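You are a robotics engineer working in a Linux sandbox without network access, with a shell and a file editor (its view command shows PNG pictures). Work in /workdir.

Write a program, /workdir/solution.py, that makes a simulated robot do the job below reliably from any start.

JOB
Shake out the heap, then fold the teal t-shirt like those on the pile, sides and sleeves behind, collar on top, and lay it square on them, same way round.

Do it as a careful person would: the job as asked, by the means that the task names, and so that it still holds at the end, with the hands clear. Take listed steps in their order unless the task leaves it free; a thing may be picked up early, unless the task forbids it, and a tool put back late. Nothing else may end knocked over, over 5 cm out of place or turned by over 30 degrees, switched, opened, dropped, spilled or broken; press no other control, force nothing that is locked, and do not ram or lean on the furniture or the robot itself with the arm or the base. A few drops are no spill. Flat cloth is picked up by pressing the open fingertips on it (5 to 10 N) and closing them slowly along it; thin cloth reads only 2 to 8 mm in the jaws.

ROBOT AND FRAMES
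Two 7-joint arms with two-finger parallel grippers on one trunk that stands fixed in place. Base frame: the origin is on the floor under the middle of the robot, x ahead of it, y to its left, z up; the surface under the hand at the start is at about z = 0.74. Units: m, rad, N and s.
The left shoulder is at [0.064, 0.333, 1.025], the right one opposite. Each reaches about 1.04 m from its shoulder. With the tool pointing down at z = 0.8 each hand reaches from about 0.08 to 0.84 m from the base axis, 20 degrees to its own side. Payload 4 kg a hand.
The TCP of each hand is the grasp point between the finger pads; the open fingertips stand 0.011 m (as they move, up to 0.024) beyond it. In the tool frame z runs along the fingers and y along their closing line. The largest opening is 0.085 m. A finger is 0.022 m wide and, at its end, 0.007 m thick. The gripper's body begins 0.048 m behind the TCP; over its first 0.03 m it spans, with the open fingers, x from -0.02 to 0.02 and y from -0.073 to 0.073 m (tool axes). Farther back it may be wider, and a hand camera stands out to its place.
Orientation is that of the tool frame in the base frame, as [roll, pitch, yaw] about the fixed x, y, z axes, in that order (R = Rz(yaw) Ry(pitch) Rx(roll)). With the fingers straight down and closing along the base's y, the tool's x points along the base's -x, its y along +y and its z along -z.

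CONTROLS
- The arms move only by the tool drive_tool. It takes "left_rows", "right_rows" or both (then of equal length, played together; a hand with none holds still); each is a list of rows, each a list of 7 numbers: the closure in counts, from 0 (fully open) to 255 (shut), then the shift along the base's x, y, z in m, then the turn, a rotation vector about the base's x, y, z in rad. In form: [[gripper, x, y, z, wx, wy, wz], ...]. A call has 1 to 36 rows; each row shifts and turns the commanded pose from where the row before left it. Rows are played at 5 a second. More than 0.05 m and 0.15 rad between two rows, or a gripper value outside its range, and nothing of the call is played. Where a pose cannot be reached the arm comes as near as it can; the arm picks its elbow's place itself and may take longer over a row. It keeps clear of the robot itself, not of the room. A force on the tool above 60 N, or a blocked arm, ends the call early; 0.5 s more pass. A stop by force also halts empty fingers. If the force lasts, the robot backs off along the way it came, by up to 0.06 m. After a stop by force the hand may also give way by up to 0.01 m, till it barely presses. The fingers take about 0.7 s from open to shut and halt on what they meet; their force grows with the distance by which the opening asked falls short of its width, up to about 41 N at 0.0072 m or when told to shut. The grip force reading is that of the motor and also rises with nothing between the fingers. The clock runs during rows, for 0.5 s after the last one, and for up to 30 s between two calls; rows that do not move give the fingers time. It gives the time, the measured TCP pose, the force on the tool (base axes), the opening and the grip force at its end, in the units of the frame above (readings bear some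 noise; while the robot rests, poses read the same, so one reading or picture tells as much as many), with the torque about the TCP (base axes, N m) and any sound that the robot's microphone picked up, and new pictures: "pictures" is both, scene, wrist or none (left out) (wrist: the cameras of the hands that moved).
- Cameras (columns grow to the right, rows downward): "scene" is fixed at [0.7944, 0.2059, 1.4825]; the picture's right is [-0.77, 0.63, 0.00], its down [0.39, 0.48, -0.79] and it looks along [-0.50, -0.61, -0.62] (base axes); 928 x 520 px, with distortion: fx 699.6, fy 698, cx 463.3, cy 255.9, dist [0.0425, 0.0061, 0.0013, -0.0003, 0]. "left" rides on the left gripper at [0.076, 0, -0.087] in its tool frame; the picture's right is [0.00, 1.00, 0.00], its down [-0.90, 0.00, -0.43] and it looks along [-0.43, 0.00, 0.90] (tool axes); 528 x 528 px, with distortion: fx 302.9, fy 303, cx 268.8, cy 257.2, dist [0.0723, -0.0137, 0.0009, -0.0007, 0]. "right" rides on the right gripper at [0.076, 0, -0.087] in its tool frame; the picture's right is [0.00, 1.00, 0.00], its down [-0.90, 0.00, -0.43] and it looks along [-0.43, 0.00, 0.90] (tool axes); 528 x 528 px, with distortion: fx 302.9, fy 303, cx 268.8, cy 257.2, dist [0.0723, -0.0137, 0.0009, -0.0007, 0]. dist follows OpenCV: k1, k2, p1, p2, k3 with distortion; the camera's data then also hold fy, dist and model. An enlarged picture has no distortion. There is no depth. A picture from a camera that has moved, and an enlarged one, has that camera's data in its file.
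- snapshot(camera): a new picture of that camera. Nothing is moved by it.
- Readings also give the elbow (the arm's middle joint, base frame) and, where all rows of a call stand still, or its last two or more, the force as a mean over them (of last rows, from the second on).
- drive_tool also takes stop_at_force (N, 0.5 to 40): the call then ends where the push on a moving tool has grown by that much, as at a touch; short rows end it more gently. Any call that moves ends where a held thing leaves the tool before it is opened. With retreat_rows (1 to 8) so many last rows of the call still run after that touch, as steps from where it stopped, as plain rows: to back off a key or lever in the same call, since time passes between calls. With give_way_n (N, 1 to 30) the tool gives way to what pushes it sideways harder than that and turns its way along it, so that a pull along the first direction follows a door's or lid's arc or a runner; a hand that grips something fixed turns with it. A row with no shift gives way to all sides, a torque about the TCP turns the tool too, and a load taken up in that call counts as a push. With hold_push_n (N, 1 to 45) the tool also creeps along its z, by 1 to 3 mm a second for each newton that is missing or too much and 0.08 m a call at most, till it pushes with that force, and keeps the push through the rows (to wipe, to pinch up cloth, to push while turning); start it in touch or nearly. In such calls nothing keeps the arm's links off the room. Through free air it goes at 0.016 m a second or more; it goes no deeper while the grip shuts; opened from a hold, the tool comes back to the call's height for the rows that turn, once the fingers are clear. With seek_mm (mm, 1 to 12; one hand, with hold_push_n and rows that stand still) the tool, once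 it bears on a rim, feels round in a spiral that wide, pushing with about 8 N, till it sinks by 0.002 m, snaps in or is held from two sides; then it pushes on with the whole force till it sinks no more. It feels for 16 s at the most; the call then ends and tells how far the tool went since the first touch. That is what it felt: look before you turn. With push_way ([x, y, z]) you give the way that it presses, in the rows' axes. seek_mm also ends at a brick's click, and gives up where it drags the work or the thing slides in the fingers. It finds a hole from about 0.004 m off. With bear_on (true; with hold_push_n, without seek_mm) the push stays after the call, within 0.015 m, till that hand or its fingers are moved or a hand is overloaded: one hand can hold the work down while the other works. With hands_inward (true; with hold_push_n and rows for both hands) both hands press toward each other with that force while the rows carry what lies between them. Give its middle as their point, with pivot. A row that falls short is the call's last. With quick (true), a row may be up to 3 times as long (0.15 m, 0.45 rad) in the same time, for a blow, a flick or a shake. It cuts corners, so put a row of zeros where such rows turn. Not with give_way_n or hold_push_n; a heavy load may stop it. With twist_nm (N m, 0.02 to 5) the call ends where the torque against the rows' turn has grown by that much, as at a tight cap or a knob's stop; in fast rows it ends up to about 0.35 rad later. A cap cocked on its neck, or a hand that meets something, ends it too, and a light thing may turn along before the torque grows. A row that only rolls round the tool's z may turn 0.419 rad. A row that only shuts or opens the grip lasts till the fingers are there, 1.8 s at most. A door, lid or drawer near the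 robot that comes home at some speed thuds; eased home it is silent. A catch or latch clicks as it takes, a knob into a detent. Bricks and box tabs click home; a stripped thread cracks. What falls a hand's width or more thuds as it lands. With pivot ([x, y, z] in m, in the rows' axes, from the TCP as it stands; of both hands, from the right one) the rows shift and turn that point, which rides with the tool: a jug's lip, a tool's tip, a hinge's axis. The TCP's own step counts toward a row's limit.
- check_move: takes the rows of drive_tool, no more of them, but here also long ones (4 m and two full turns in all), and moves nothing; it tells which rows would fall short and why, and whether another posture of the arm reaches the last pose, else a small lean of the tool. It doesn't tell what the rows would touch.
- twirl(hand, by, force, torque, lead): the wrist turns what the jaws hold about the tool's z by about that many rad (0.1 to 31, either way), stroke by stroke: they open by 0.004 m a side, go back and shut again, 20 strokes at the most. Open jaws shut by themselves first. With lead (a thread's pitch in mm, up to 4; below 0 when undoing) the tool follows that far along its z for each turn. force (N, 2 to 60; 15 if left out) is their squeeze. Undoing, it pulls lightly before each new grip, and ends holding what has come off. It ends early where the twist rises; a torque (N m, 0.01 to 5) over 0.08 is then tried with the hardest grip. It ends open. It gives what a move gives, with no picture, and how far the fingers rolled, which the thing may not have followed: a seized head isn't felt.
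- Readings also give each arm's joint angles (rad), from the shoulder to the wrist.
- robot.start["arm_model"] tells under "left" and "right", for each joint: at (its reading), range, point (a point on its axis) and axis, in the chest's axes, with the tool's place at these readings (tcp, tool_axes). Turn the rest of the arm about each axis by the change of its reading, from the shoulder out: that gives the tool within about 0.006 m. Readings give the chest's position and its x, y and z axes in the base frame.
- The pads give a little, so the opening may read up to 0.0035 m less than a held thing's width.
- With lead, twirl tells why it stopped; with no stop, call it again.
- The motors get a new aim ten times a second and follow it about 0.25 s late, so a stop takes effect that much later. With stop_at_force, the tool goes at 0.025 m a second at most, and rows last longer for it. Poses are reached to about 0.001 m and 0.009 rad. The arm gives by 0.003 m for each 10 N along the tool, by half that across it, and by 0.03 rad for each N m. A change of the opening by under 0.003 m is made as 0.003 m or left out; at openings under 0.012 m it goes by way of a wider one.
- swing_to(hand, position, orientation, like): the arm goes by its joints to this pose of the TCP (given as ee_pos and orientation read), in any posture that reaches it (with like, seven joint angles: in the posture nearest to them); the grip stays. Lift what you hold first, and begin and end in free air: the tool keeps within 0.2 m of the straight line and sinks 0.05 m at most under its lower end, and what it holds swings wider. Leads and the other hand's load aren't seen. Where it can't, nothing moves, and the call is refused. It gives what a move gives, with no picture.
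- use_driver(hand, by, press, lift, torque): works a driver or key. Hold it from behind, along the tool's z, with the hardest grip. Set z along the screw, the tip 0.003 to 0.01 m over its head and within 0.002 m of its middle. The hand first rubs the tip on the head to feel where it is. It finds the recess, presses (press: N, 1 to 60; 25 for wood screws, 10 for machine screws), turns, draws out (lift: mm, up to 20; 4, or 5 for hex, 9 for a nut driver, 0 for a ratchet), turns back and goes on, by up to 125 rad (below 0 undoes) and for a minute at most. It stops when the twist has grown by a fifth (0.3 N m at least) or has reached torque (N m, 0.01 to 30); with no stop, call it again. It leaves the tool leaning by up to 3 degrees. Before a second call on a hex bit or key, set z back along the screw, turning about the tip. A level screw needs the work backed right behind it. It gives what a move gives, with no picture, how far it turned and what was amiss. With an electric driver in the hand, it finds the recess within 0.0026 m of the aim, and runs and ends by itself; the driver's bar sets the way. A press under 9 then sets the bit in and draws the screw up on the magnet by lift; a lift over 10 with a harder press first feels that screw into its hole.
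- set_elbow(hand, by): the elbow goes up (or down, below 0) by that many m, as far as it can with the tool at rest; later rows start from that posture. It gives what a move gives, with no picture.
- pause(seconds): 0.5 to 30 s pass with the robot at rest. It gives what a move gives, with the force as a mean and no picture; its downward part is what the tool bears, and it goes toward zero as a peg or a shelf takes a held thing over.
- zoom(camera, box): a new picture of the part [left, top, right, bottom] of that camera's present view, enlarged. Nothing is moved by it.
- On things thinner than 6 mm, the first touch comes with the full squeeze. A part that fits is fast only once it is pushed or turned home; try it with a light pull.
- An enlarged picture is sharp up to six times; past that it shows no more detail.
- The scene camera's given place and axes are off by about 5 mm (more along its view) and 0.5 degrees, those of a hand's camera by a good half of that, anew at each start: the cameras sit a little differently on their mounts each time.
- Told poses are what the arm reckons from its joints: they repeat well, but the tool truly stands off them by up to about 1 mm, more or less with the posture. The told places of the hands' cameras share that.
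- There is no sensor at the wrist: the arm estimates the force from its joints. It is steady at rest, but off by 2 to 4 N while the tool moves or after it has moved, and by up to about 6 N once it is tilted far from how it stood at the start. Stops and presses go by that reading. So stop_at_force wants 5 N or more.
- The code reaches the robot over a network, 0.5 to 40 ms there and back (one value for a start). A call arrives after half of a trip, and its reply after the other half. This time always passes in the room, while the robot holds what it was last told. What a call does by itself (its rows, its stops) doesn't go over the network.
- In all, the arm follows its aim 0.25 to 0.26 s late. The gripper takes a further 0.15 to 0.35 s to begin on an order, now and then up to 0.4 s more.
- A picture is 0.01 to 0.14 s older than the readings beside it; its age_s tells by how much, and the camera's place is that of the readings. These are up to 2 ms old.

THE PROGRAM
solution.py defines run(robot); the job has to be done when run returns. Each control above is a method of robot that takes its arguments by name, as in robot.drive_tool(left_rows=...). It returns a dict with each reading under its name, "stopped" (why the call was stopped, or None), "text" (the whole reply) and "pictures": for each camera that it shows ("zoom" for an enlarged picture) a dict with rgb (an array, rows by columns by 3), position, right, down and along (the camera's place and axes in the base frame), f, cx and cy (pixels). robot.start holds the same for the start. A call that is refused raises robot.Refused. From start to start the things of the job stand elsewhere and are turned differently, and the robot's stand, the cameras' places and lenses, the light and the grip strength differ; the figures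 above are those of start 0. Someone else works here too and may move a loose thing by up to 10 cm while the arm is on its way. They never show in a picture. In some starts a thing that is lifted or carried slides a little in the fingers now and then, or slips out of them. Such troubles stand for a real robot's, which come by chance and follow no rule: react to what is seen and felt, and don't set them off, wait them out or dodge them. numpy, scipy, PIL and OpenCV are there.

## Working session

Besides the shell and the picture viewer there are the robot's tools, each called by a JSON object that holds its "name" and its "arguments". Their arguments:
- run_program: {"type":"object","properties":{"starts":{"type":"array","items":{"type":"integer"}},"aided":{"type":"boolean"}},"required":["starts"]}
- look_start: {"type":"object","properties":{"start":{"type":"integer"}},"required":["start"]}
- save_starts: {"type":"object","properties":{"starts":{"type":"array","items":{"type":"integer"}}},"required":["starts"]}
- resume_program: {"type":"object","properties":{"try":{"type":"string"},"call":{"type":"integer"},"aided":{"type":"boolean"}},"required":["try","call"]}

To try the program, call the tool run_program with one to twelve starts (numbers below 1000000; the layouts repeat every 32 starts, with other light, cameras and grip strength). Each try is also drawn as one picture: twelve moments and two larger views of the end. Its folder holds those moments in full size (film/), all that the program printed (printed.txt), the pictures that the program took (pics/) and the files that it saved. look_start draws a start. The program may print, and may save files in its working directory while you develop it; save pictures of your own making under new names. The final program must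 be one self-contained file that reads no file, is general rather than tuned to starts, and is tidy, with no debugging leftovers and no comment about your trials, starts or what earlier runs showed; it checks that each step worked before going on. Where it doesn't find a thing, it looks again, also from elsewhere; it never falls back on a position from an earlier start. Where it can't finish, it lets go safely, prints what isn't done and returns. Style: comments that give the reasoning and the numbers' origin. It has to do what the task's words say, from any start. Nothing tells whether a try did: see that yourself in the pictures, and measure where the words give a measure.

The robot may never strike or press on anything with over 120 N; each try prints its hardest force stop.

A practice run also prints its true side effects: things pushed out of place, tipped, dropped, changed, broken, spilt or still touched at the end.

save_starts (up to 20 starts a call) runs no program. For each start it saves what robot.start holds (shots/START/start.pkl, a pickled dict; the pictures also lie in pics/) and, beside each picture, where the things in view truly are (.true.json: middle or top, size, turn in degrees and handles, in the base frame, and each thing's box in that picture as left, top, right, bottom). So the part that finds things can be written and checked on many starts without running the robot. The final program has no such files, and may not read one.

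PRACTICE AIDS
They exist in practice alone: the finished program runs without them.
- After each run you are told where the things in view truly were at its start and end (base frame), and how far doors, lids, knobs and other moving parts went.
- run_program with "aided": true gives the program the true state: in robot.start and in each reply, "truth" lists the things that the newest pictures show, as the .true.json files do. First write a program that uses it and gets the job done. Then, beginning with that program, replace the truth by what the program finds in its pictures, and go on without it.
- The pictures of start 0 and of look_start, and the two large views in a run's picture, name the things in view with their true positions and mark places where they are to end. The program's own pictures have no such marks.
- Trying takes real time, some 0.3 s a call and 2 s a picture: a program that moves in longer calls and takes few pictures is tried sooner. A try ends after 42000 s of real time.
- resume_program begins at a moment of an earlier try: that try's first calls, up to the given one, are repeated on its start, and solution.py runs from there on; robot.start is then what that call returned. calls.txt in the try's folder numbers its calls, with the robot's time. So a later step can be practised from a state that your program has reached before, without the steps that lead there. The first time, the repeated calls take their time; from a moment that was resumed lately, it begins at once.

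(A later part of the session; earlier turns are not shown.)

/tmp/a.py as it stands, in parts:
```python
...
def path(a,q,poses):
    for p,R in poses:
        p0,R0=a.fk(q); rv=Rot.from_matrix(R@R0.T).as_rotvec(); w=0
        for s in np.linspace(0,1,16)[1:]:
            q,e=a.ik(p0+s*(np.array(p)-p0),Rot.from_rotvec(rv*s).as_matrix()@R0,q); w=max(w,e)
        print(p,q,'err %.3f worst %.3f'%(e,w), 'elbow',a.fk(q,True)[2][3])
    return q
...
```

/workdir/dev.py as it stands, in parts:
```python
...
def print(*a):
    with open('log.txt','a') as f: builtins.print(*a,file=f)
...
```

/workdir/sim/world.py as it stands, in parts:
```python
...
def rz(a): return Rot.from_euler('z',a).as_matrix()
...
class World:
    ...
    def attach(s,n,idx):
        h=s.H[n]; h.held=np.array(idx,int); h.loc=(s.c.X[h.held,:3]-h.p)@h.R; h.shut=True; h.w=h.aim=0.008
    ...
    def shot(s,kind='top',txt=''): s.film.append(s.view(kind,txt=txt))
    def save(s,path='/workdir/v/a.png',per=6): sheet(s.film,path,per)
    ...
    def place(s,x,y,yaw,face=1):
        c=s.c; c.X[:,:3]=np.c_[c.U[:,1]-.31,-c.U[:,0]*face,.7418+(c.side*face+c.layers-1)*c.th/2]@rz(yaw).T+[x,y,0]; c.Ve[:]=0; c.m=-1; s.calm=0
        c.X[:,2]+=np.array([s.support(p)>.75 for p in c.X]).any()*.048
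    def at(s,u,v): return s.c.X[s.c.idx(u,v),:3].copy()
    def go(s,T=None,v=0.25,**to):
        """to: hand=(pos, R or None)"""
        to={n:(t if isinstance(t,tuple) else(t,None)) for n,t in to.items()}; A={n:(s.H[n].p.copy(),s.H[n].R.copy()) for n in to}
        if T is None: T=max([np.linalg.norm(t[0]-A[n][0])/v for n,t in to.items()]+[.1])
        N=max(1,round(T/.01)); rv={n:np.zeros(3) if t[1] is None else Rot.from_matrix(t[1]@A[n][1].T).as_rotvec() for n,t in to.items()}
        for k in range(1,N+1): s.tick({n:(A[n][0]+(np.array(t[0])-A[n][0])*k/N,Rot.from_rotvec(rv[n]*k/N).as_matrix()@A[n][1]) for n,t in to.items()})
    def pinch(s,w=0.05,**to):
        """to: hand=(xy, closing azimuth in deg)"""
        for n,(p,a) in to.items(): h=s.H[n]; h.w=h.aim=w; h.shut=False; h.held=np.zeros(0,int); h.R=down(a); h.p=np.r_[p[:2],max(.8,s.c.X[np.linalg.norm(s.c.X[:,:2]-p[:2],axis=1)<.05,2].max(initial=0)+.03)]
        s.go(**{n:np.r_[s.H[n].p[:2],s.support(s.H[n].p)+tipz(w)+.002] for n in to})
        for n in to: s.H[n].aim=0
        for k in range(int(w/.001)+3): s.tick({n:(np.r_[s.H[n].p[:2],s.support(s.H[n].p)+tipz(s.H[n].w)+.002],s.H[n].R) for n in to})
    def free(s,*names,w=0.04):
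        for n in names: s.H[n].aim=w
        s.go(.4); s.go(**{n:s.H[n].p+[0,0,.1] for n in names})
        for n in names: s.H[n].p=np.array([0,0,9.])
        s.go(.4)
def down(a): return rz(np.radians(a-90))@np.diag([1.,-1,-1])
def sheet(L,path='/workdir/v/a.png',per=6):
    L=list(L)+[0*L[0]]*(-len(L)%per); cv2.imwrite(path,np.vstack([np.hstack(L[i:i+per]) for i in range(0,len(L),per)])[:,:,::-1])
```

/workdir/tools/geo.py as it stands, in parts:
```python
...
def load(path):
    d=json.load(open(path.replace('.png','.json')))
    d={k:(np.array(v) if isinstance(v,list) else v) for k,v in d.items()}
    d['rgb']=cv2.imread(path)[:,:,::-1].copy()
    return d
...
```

View /workdir/v/a.png

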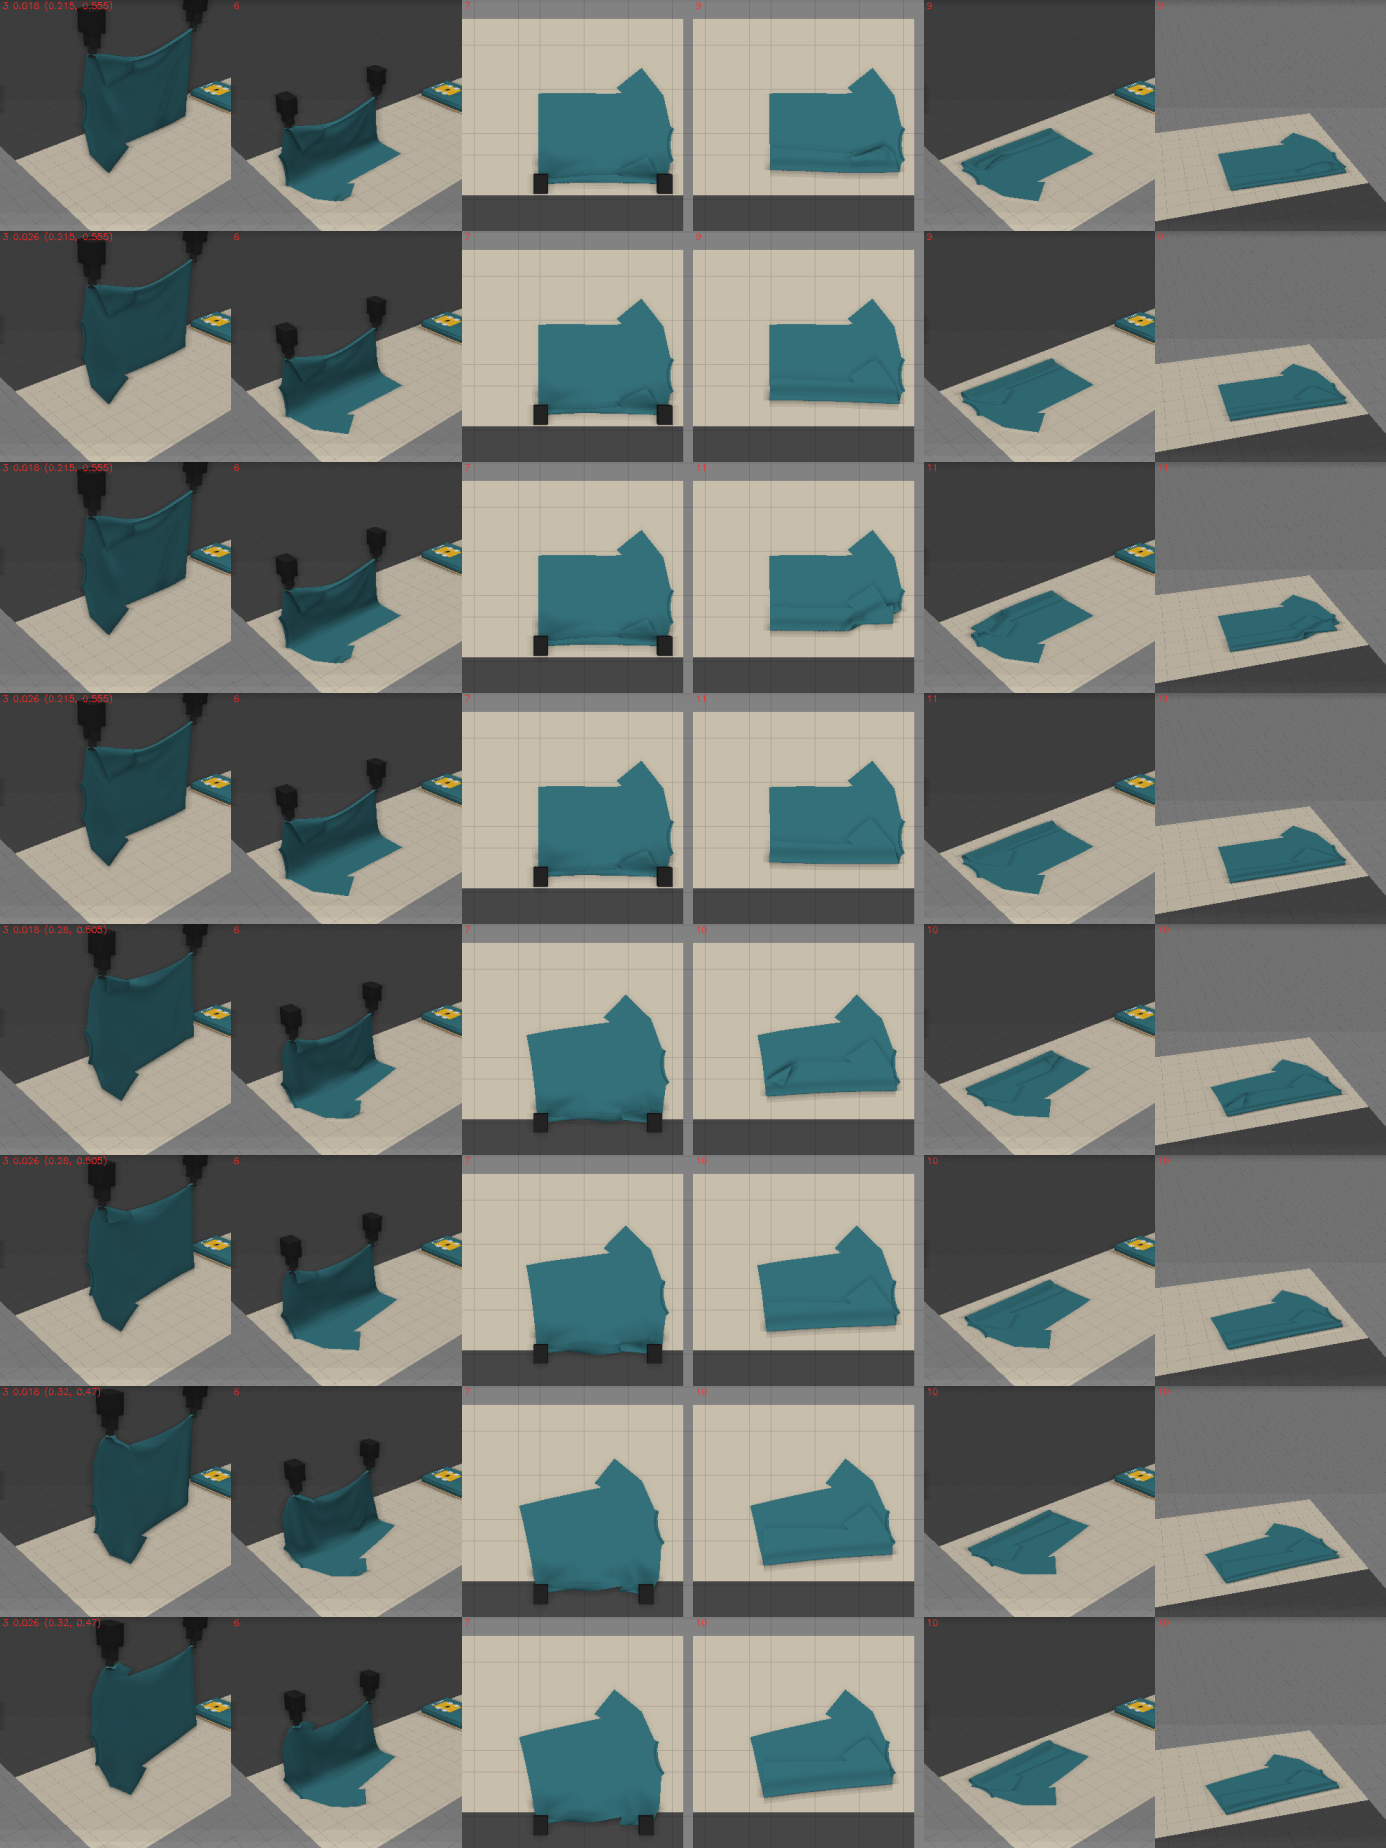

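```bash
cd /workdir/sim; cat > t5.py <<'E'
from world import *
from multiprocessing import Pool
A=np.array
def hold(w,n,p,R,r=.016):
    h=w.H[n]; X=w.c.X[:,:3]; i=np.where(np.linalg.norm(X[:,:2]-p[:2],axis=1)<r)[0]; X[i,2]=X[i,2].mean()+(X[i,2]-X[i,2].mean())*.4; h.p=X[i].mean(0)+[0,0,.012]; h.R=R; w.attach(n,i)
def strip(c,layers,taper=.012):
    w=World(wall=-.55,pile=(.43,.9,0),c=c,layers=layers,h=.0115 if layers==1 else .013); w.c.lo[1]=-9
    xc=.5; w.place(xc,-.2,-np.pi/2,-1); s=1 if w.at(.2,0)[0]>xc else -1
    for g in(-1,1):
        hold(w,'left',w.at(.22*s*g,.015),down(0)); hold(w,'right',w.at(.315*s*g,.48),down(0)); a={n:w.H[n].p.copy() for n in w.H}
        for t in np.linspace(0,np.pi,7)[1:]:
            to={}
            for n,f in(('left',.137-taper),('right',.137)):
                r=abs(a[n][0]-xc)-f; to[n]=A([xc+g*(f+r*np.cos(t)),a[n][1],.765+r*.7*np.sin(t)])
            w.go(**to)
        w.free('left','right')
    w.go(.5); return w,xc
def pair(w,c,ang,d,z,T=None,v=.25,R0=None):
    u=A([np.cos(ang),np.sin(ang),0]); w.go(T,v,left=(A([*c,z])+u*d/2,rz(ang)@R0),right=(A([*c,z])-u*d/2,rz(ang)@R0))
def job(a):
    c,layers,mode=a; w,xc=strip(c,layers); w.shot('top',str(a)); yh=w.at(0,0)[1]; py=.2; px=.43
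    if mode=='T1':
        hold(w,'left',A([xc-.122,yh-.575]),down(0)); hold(w,'right',A([xc+.122,yh-.575]),down(0)); d=np.linalg.norm(w.H['left'].p-w.H['right'].p); R0=rz(-np.pi)@down(0); y=yh-.575
        for t in np.linspace(0,np.pi/2,5)[1:]: pair(w,(xc,y+.5*(1-np.cos(t))),np.pi,d,.76+.58*np.sin(t),R0=R0)
        pair(w,(xc,y+.5),np.pi,d,1.42,R0=R0); w.pile[1]=py
        for t in np.linspace(0,1,5)[1:]: pair(w,(xc,y+.5+(py-y-.5)*t),np.pi-np.pi/2*t,d,1.42,.4,R0=R0)
        w.go(1.); w.shot('side'); near=px-.186; L=.575
        pair(w,(near+.235,py),np.pi/2,d,.785+L,R0=R0); pair(w,(near+.11,py),np.pi/2,d,.785+L-.12,R0=R0);  pair(w,(near,py),np.pi/2,d,.785+.33,R0=R0); w.shot('side')
        for t in np.linspace(0,np.pi/2,5)[1:]: pair(w,(near+.325*np.sin(t),py),np.pi/2,d,.81+.30*np.cos(t),R0=R0)
    else:
        hold(w,'left',A([xc-.11,yh-.02]),down(0)); hold(w,'right',A([xc+.11,yh-.02]),down(0)); d=np.linalg.norm(w.H['left'].p-w.H['right'].p); R0=rz(-np.pi)@down(0); y=yh-.26
        for t in np.linspace(0,np.pi,7)[1:]: pair(w,(xc,y+.24*np.cos(t)),np.pi,d,.78+.18*np.sin(t),R0=R0)
        w.free('left','right'); w.shot(); y=w.c.X[:,1].max()-.02
        hold(w,'left',A([xc-.115,y]),down(0)); hold(w,'right',A([xc+.115,y]),down(0)); d=np.linalg.norm(w.H['left'].p-w.H['right'].p)
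        for t in np.linspace(0,np.pi/2,5)[1:]: pair(w,(xc,y-.3*(1-np.cos(t))),np.pi,d,.76+.36*np.sin(t),R0=R0)
        pair(w,(xc,y-.3),np.pi,d,1.2,R0=R0); w.pile[1]=py
        for t in np.linspace(0,1,5)[1:]: pair(w,(xc+.1*t,y-.3+(py-y+.3)*t),np.pi-np.pi/2*t,d,1.2,.5,R0=R0)
        w.go(1.); w.shot('side'); pair(w,(px+.17,py),np.pi/2,d,1.14,R0=R0); pair(w,(px,py),np.pi/2,d,.97,R0=R0); pair(w,(px-.166,py),np.pi/2,d,.815,R0=R0)
    w.free('left','right'); w.go(.5); w.wall=py-.48; w.shot(); w.shot('side'); w.shot('back'); X=w.c.X[:,:3]-[px,py,.785]; print(a,X.min(0).round(3),X.max(0).round(3),flush=True)
    return w.film
if __name__=='__main__':
    with Pool(2) as p: R=p.map(job,[(c,1,m) for m in('T1','T2') for c in(.016,.022,.028)],1)
    sheet([cv2.resize(i,(280,280),interpolation=cv2.INTER_AREA) for i in sum(R,[])])
E
time python t5.py
```

```text
(0.016, 1, 'T2') [-0.233 -0.181 -0.043] [0.076 0.174 0.018]
(0.022, 1, 'T2') [-0.203 -0.175 -0.043] [0.115 0.173 0.038]
(0.028, 1, 'T1') [-0.132 -0.209 -0.043] [0.249 0.235 0.017]
(0.028, 1, 'T2') [-0.232 -0.214 -0.043] [0.107 0.213 0.025]/workdir/sim/t5.py:5: RuntimeWarning: Mean of empty slice.
  h=w.H[n]; X=w.c.X[:,:3]; i=np.where(np.linalg.norm(X[:,:2]-p[:2],axis=1)<r)[0]; X[i,2]=X[i,2].mean()+(X[i,2]-X[i,2].mean())*.4; h.p=X[i].mean(0)+[0,0,.012]; h.R=R; w.attach(n,i)
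numpy/_core/_methods.py:144: RuntimeWarning: invalid value encountered in scalar divide
  ret = ret.dtype.type(ret / rcount)
numpy/_core/_methods.py:136: RuntimeWarning: invalid value encountered in divide
  ret = um.true_divide(
/workdir/sim/t5.py:5: RuntimeWarning: Mean of empty slice.
  h=w.H[n]; X=w.c.X[:,:3]; i=np.where(np.linalg.norm(X[:,:2]-p[:2],axis=1)<r)[0]; X[i,2]=X[i,2].mean()+(X[i,2]-X[i,2].mean())*.4; h.p=X[i].mean(0)+[0,0,.012]; h.R=R; w.attach(n,i)
numpy/_core/_methods.py:144: RuntimeWarning: invalid value encountered in scalar divide
  ret = ret.dtype.type(ret / rcount)
numpy/_core/_methods.py:136: RuntimeWarning: invalid value encountered in divide
  ret = um.true_divide(
multiprocessing.pool.RemoteTraceback: 
"""
Traceback (most recent call last):
  File "/workdir/sim/t5.py", line 24, in job
    for t in np.linspace(0,np.pi/2,5)[1:]: pair(w,(xc,y+.5*(1-np.cos(t))),np.pi,d,.76+.58*np.sin(t),R0=R0)
                                           ~~~~^^^^^^^^^^^^^^^^^^^^^^^^^^^^^^^^^^^^^^^^^^^^^^^^^^^^^^^^^^^
  File "/workdir/sim/t5.py", line 19, in pair
    u=A([np.cos(ang),np.sin(ang),0]); w.go(T,v,left=(A([*c,z])+u*d/2,rz(ang)@R0),right=(A([*c,z])-u*d/2,rz(ang)@R0))
                                      ~~~~^^^^^^^^^^^^^^^^^^^^^^^^^^^^^^^^^^^^^^^^^^^^^^^^^^^^^^^^^^^^^^^^^^^^^^^^^^
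  File "/workdir/sim/world.py", line 88, in go
    N=max(1,round(T/.01)); rv={n:np.zeros(3) if t[1] is None else Rot.from_matrix(t[1]@A[n][1].T).as_rotvec() for n,t in to.items()}
            ~~~~~^^^^^^^
ValueError: cannot convert float NaN to integer
"""

The above exception was the direct cause of the following exception:

Traceback (most recent call last):
  File "/workdir/sim/t5.py", line 42, in <module>
    with Pool(2) as p: R=p.map(job,[(c,1,m) for m in('T1','T2') for c in(.016,.022,.028)],1)
                         ~~~~~^^^^^^^^^^^^^^^^^^^^^^^^^^^^^^^^^^^^^^^^^^^^^^^^^^^^^^^^^^^^^^
ValueError: cannot convert float NaN to integer

real	2m47.936s
user	4m3.094s
sys	0m0.256s
```

View /workdir/v/a.png

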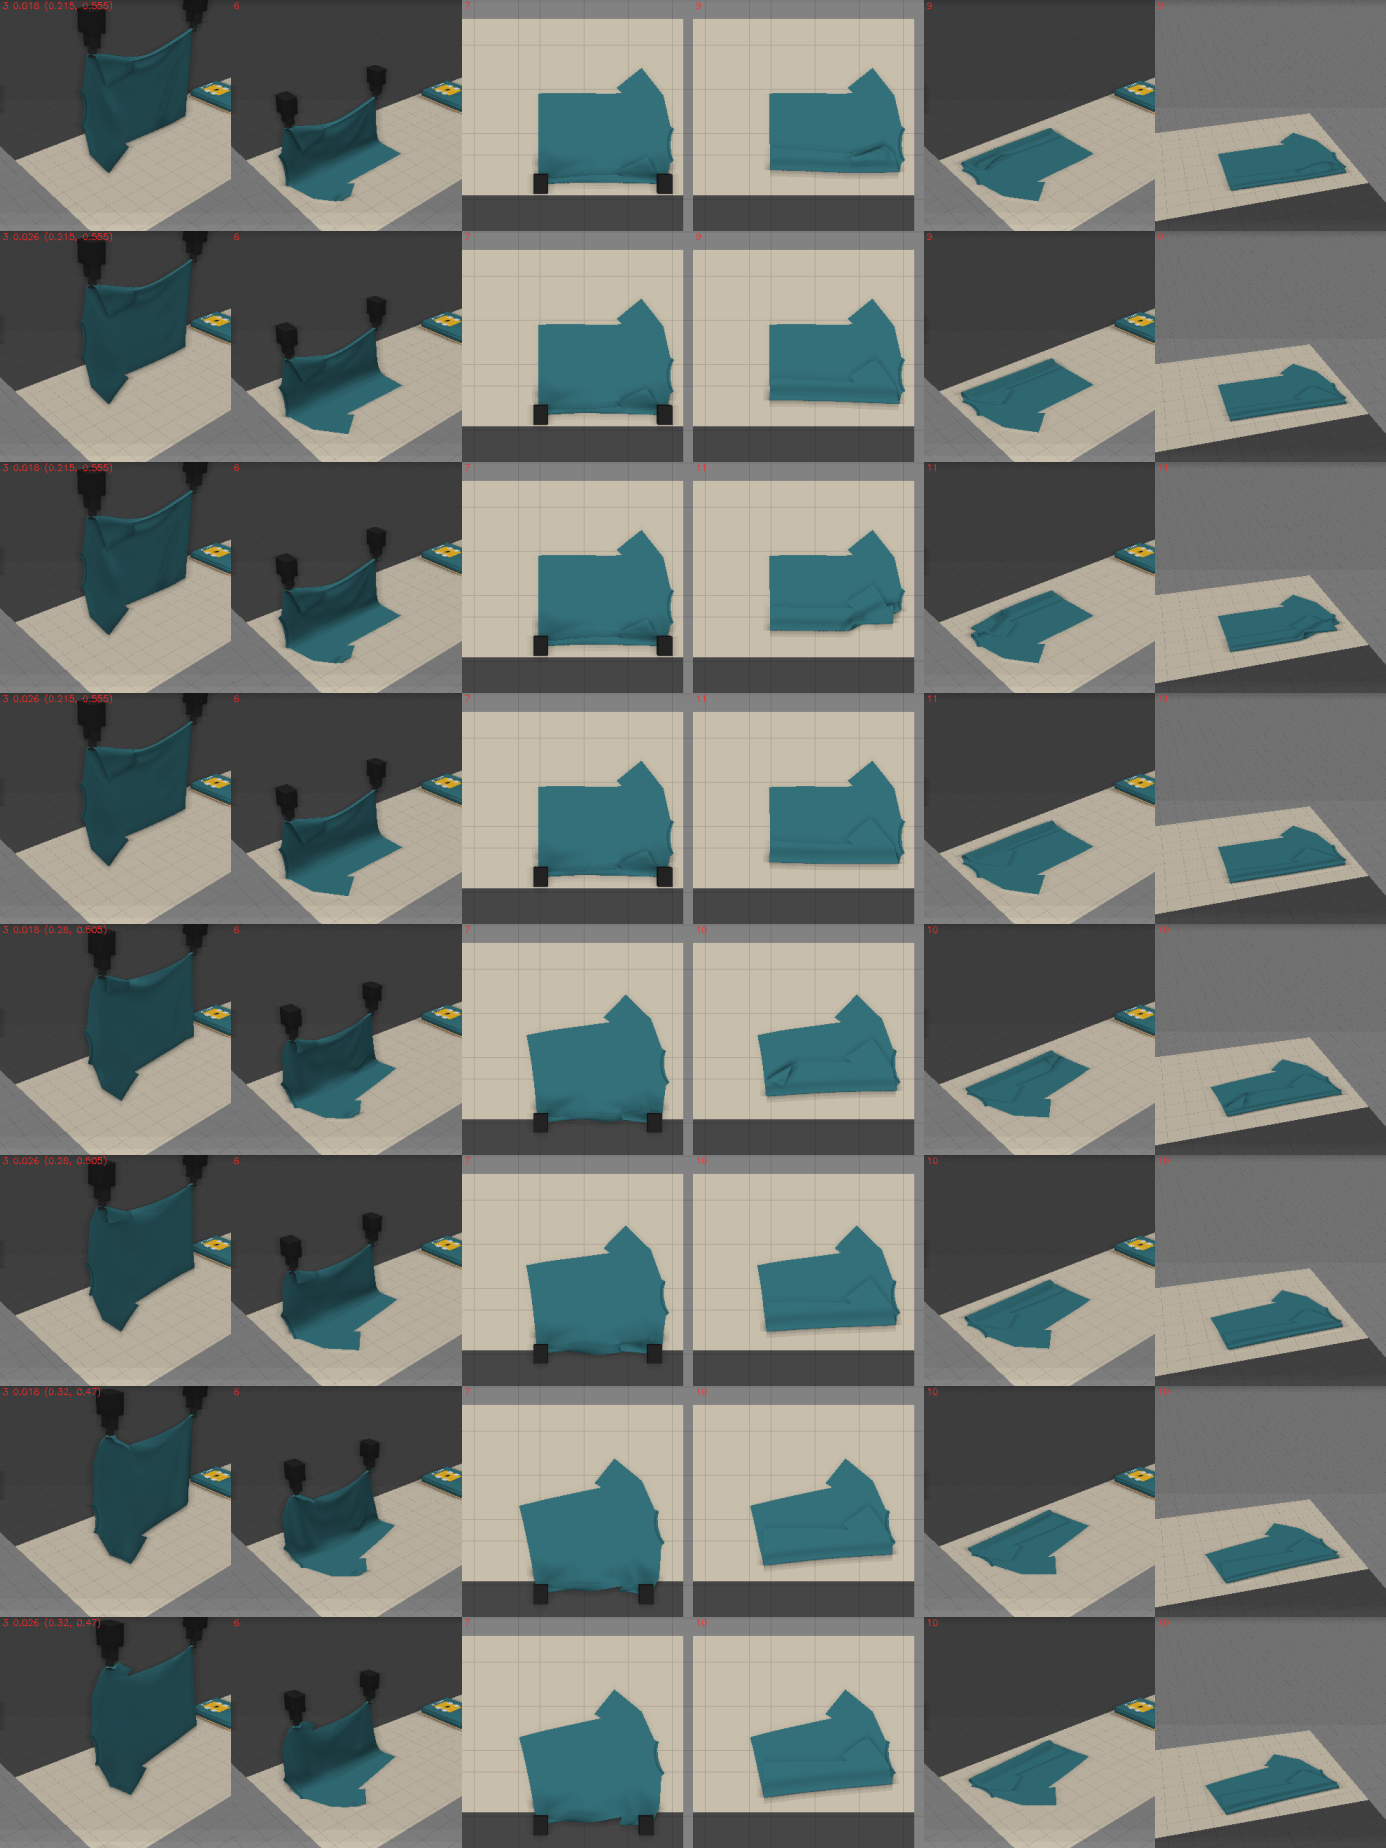

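```bash
cd /workdir/sim; rm ../v/a.png; python - <<'E'
import re
s=open('t5.py').read()
s=s.replace("i=np.where(np.linalg.norm(X[:,:2]-p[:2],axis=1)<r)[0];","D=np.linalg.norm(X[:,:2]-p[:2],axis=1); i=np.where(D<max(r,D.min()+.012))[0];")
s=s.replace("w.go(.5); return w,xc","w.go(.5); np.save(f'/tmp/strip{c}{layers}.npy',w.c.X); return w,xc")
s=s.replace("    for g in(-1,1):\n        hold(w,'left',w.at(.22","    if os.path.exists(f'/tmp/strip{c}{layers}.npy'): w.c.X[:]=np.load(f'/tmp/strip{c}{layers}.npy'); return w,xc\n    for g in(-1,1):\n        hold(w,'left',w.at(.22")
s=s.replace("w.go(**to)\n        w.free('left','right')","w.go(**to)\n        w.shot(); w.free('left','right'); w.shot()")
open('t5.py','w').write(s)
E
cat > t6.py <<'E'
from t5 import *
def j(c):
    w,_=strip(c,1); w.shot('side'); X=w.c.X; print(c,X[:,:3].min(0),X[:,:3].max(0)); return w.film
with Pool(2) as p: R=p.map(j,(.016,.022,.028),1)
sheet([cv2.resize(i,(260,260),interpolation=cv2.INTER_AREA) for i in sum(R,[])],per=5)
E
rm -f /tmp/strip*; python t6.py
```

```text
0.022 [ 0.38496952 -0.51154372  0.7415    ] [0.60946802 0.11177304 0.75962822]
0.016 [ 0.38946371 -0.51142683  0.7415    ] [0.61265389 0.11195043 0.76159828]
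0.028 [ 0.38560899 -0.5106567   0.7415    ] [0.60943445 0.11257635 0.76430599]
```

View /workdir/v/a.png

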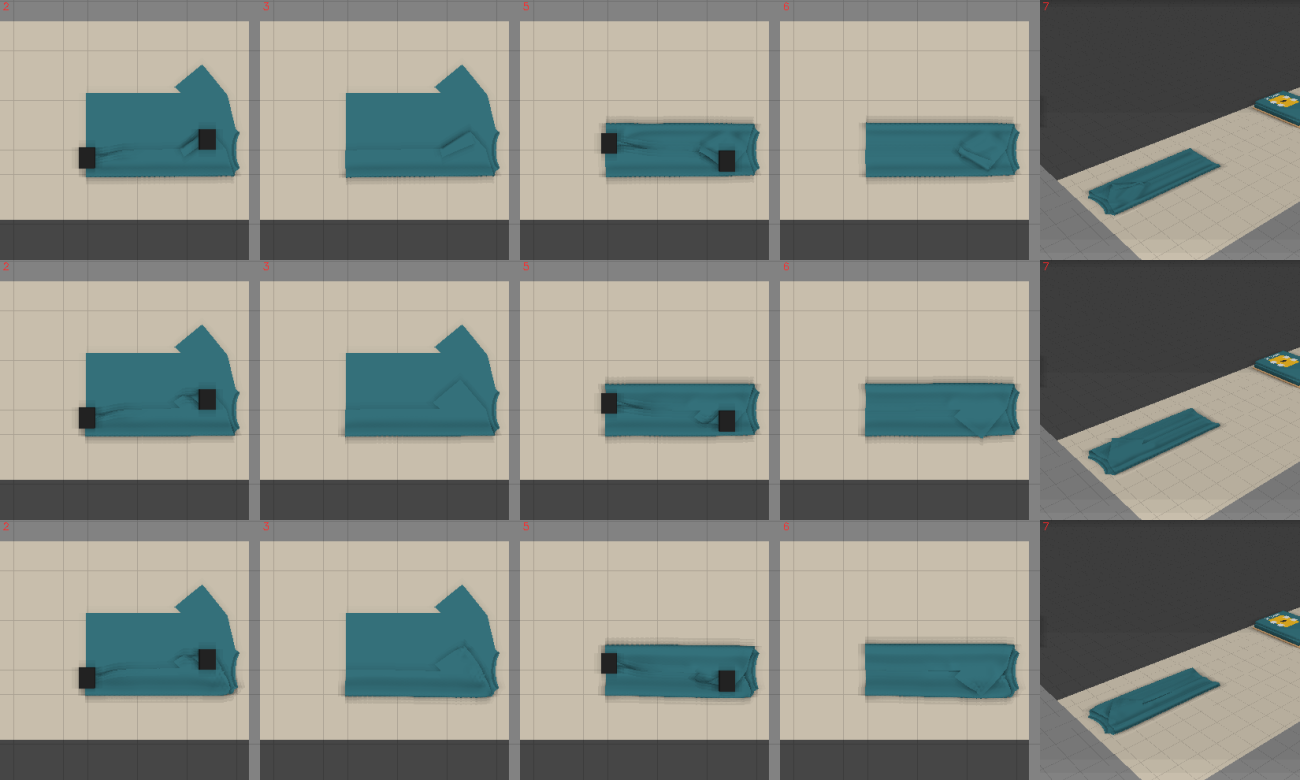

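```bash
cd /workdir/sim; rm ../v/a.png /tmp/strip*; python - <<'E'
s=open('t5.py').read()
s=s.replace("(('left',.137-taper),('right',.137))","(('left',.165-taper),('right',.165))").replace("w.shot(); w.free('left','right'); w.shot()","w.free('left','right')")
s=s.replace("for m in('T1','T2') for c in(.016,.022,.028)","for m in('T1','T2') for c in(.016,.022,.028)")
open('t5.py','w').write(s)
E
time python t5.py
```

```text
(0.022, 1, 'T1') [-0.131 -0.216 -0.043] [0.217 0.212 0.03 ]
(0.016, 1, 'T1') [-0.107 -0.211 -0.043] [0.268 0.207 0.014]
(0.016, 1, 'T2') [-0.24  -0.16  -0.043] [0.074 0.18  0.025]
(0.022, 1, 'T2') [-0.234 -0.179 -0.043] [0.089 0.171 0.018]
(0.028, 1, 'T1') [-0.112 -0.212 -0.043] [0.297 0.233 0.018]
(0.028, 1, 'T2') [-0.255 -0.216 -0.043] [0.044 0.154 0.03 ]
real	2m16.475s
user	3m36.154s
sys	0m0.229s
```

View /workdir/v/a.png

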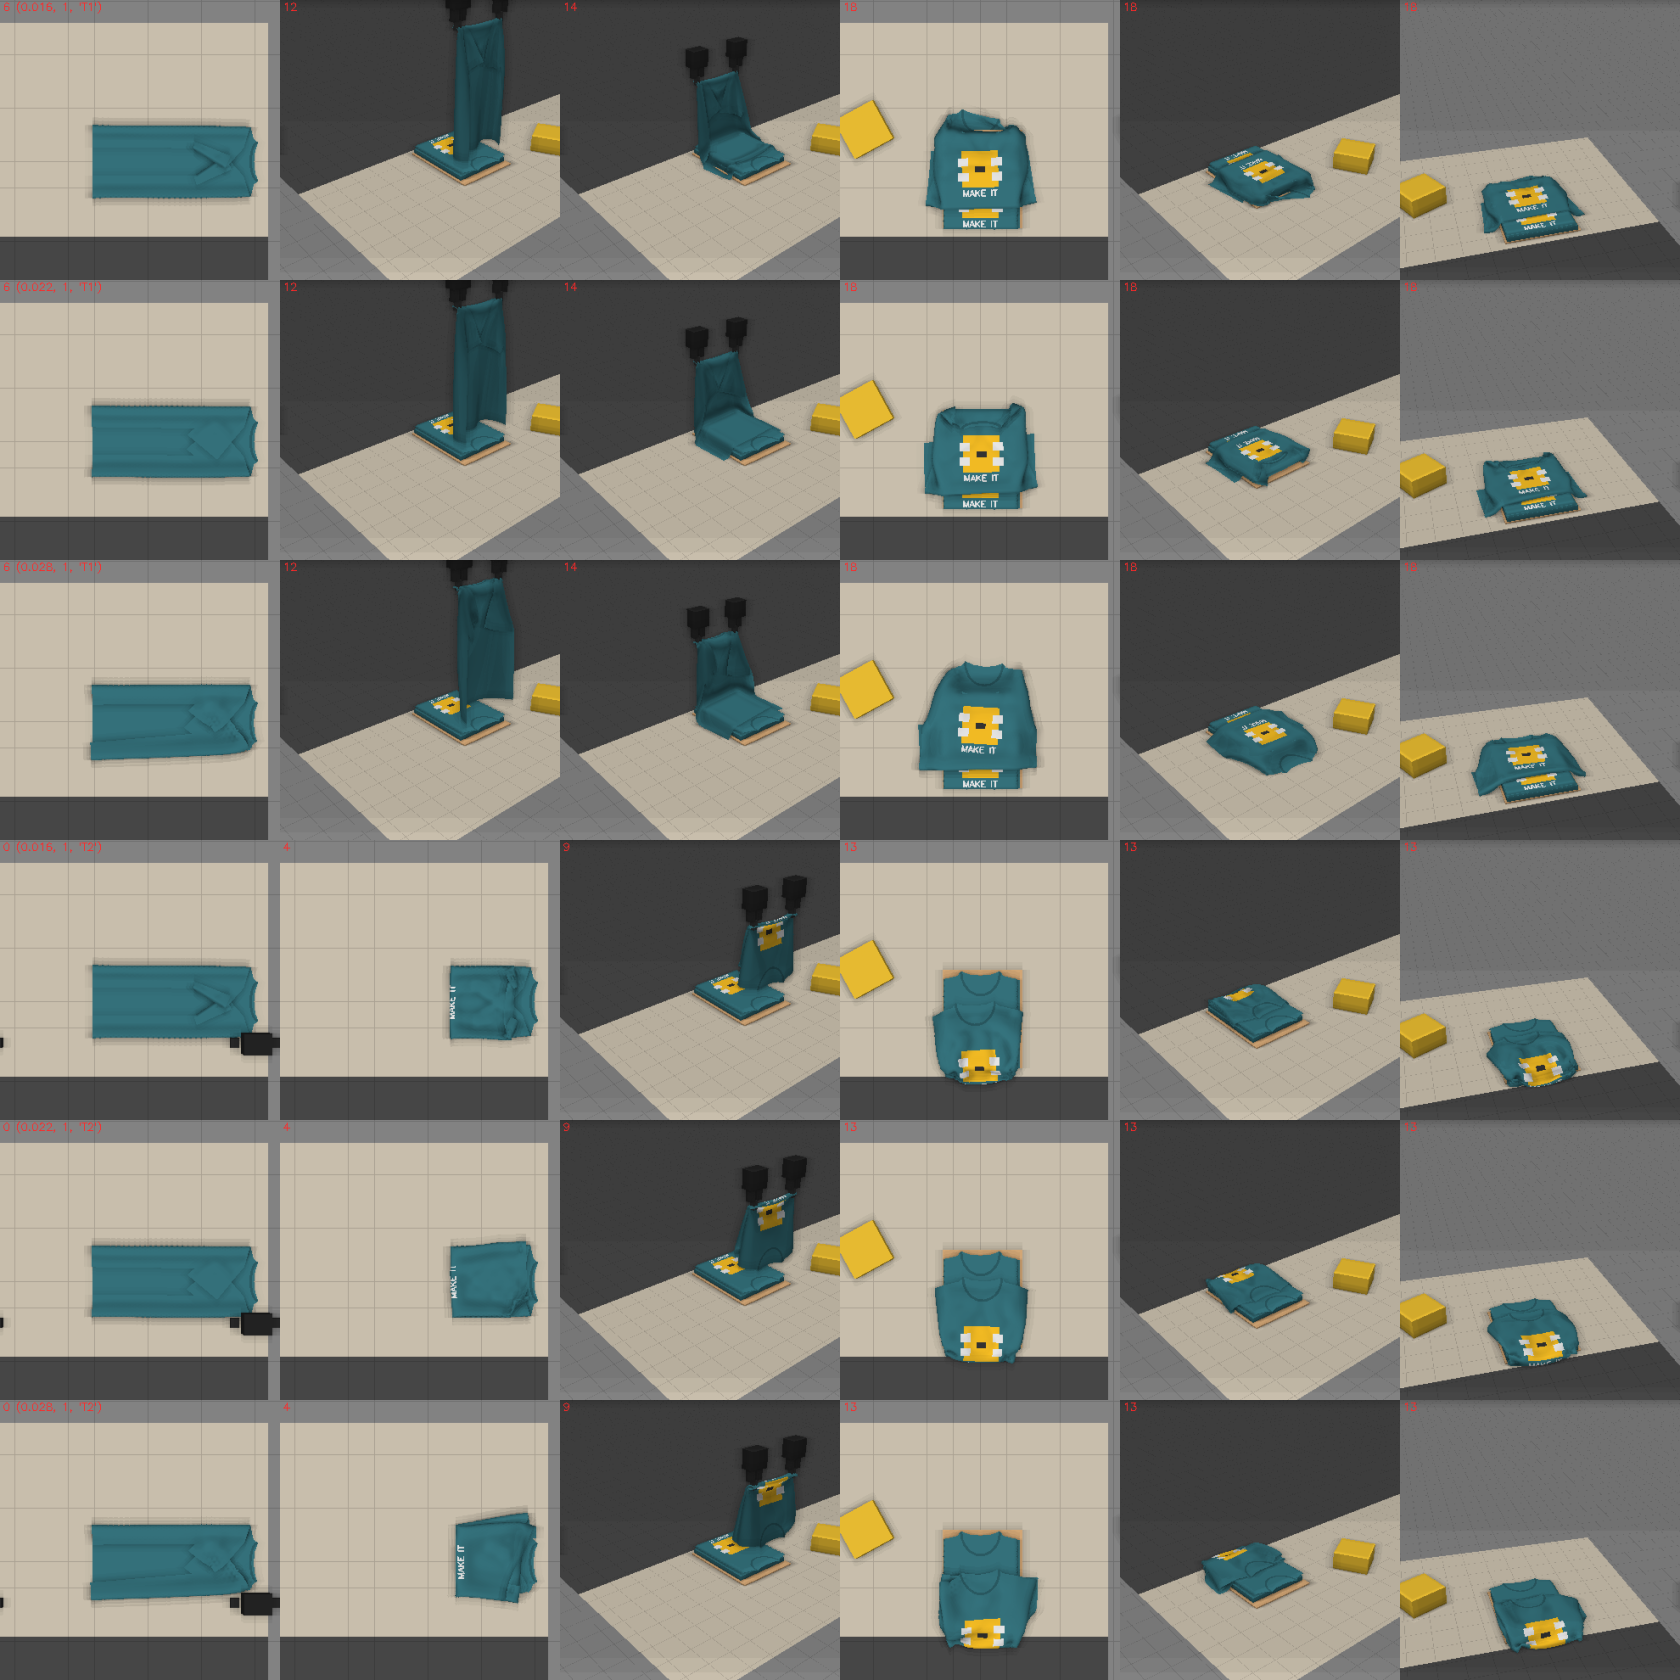

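```bash
cd /workdir/sim; rm ../v/a.png
cat > t7.py <<'E'
from t5 import *
def crossed(c,layers,f=.25):
    w=World(wall=-.55,pile=(.43,.9,0),c=c,layers=layers,h=.0115 if layers==1 else .013); w.c.lo[1]=-9; C=w.c; u,v=C.U.T; r=.008+C.side*C.th/2
    a=np.clip((v-f)/.008+np.pi/2,0,np.pi); ex=np.maximum(abs(v-f)-.008*np.pi/2,0)
    C.X[:,:3]=np.c_[.3+ex-r*np.sin(a),-.2-u,.7415+.009-r*np.cos(a)]; C.Ve[:]=0; w.go(.8); return w
def job(a):
    c,layers,tilt=a; w=crossed(c,layers); x0=w.c.X[:,0].min(); py=.2; px=.43; F=.137
    w.pinch(.045,left=(A([x0+.018,-.2-F]),90),right=(A([x0+.322,-.2-F]),90)); w.shot('top',str(a)); print([len(h.held) for h in w.H.values()])
    xa,xb=w.H['left'].p[0],w.H['right'].p[0]; P=lambda y,z,dx=0,t=0,**k:w.go(left=A([xa+dx,y,z+t]),right=A([xb+dx,y,z]),**k)
    for t in np.linspace(0,np.pi/2,5)[1:]: P(-.2-F+.3*(1-np.cos(t)),.77+.4*np.sin(t))
    P(0,1.36,t=tilt); w.pile[1]=py; dx=px-.186-x0; w.wall=-.3; Z=.785+.012
    P(py-.07,1.33,dx,tilt); w.go(1.); w.shot('side'); w.shot('back')
    P(py-.07,Z+.48,dx,tilt); P(py+.04,Z+.37,dx,tilt/2); P(py+.135,Z+.28,dx); w.go(.3); w.shot('side')
    P(py+.05,Z+.21,dx); P(py-F+.03,Z+.05,dx); P(py-F,Z+.02,dx)
    w.free('left','right'); w.go(.5); w.wall=py-.48; w.shot(); w.shot('side'); X=w.c.X[:,:3]-[px,py,.785]; print(a,X.min(0).round(3),X.max(0).round(3),flush=True)
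    return w.film
if __name__=='__main__':
    with Pool(2) as p: R=p.map(job,[(.016,1,0),(.022,1,0),(.028,1,0),(.022,2,0)],1)
    sheet([cv2.resize(i,(280,280),interpolation=cv2.INTER_AREA) for i in sum(R,[])])
E
time python t7.py
```

```text
[24, 10]
(0.022, 1, 0) [-0.263 -0.165 -0.043] [0.18  0.126 0.02 ]
[24, 10]
(0.016, 1, 0) [-0.253 -0.159 -0.043] [0.182 0.132 0.029]
[40, 19]
(0.022, 2, 0) [-0.282 -0.174 -0.043] [0.18  0.138 0.028]
[21, 13]
(0.028, 1, 0) [-0.267 -0.174 -0.043] [0.175 0.123 0.023]
real	0m46.852s
user	1m21.321s
sys	0m0.103s
```

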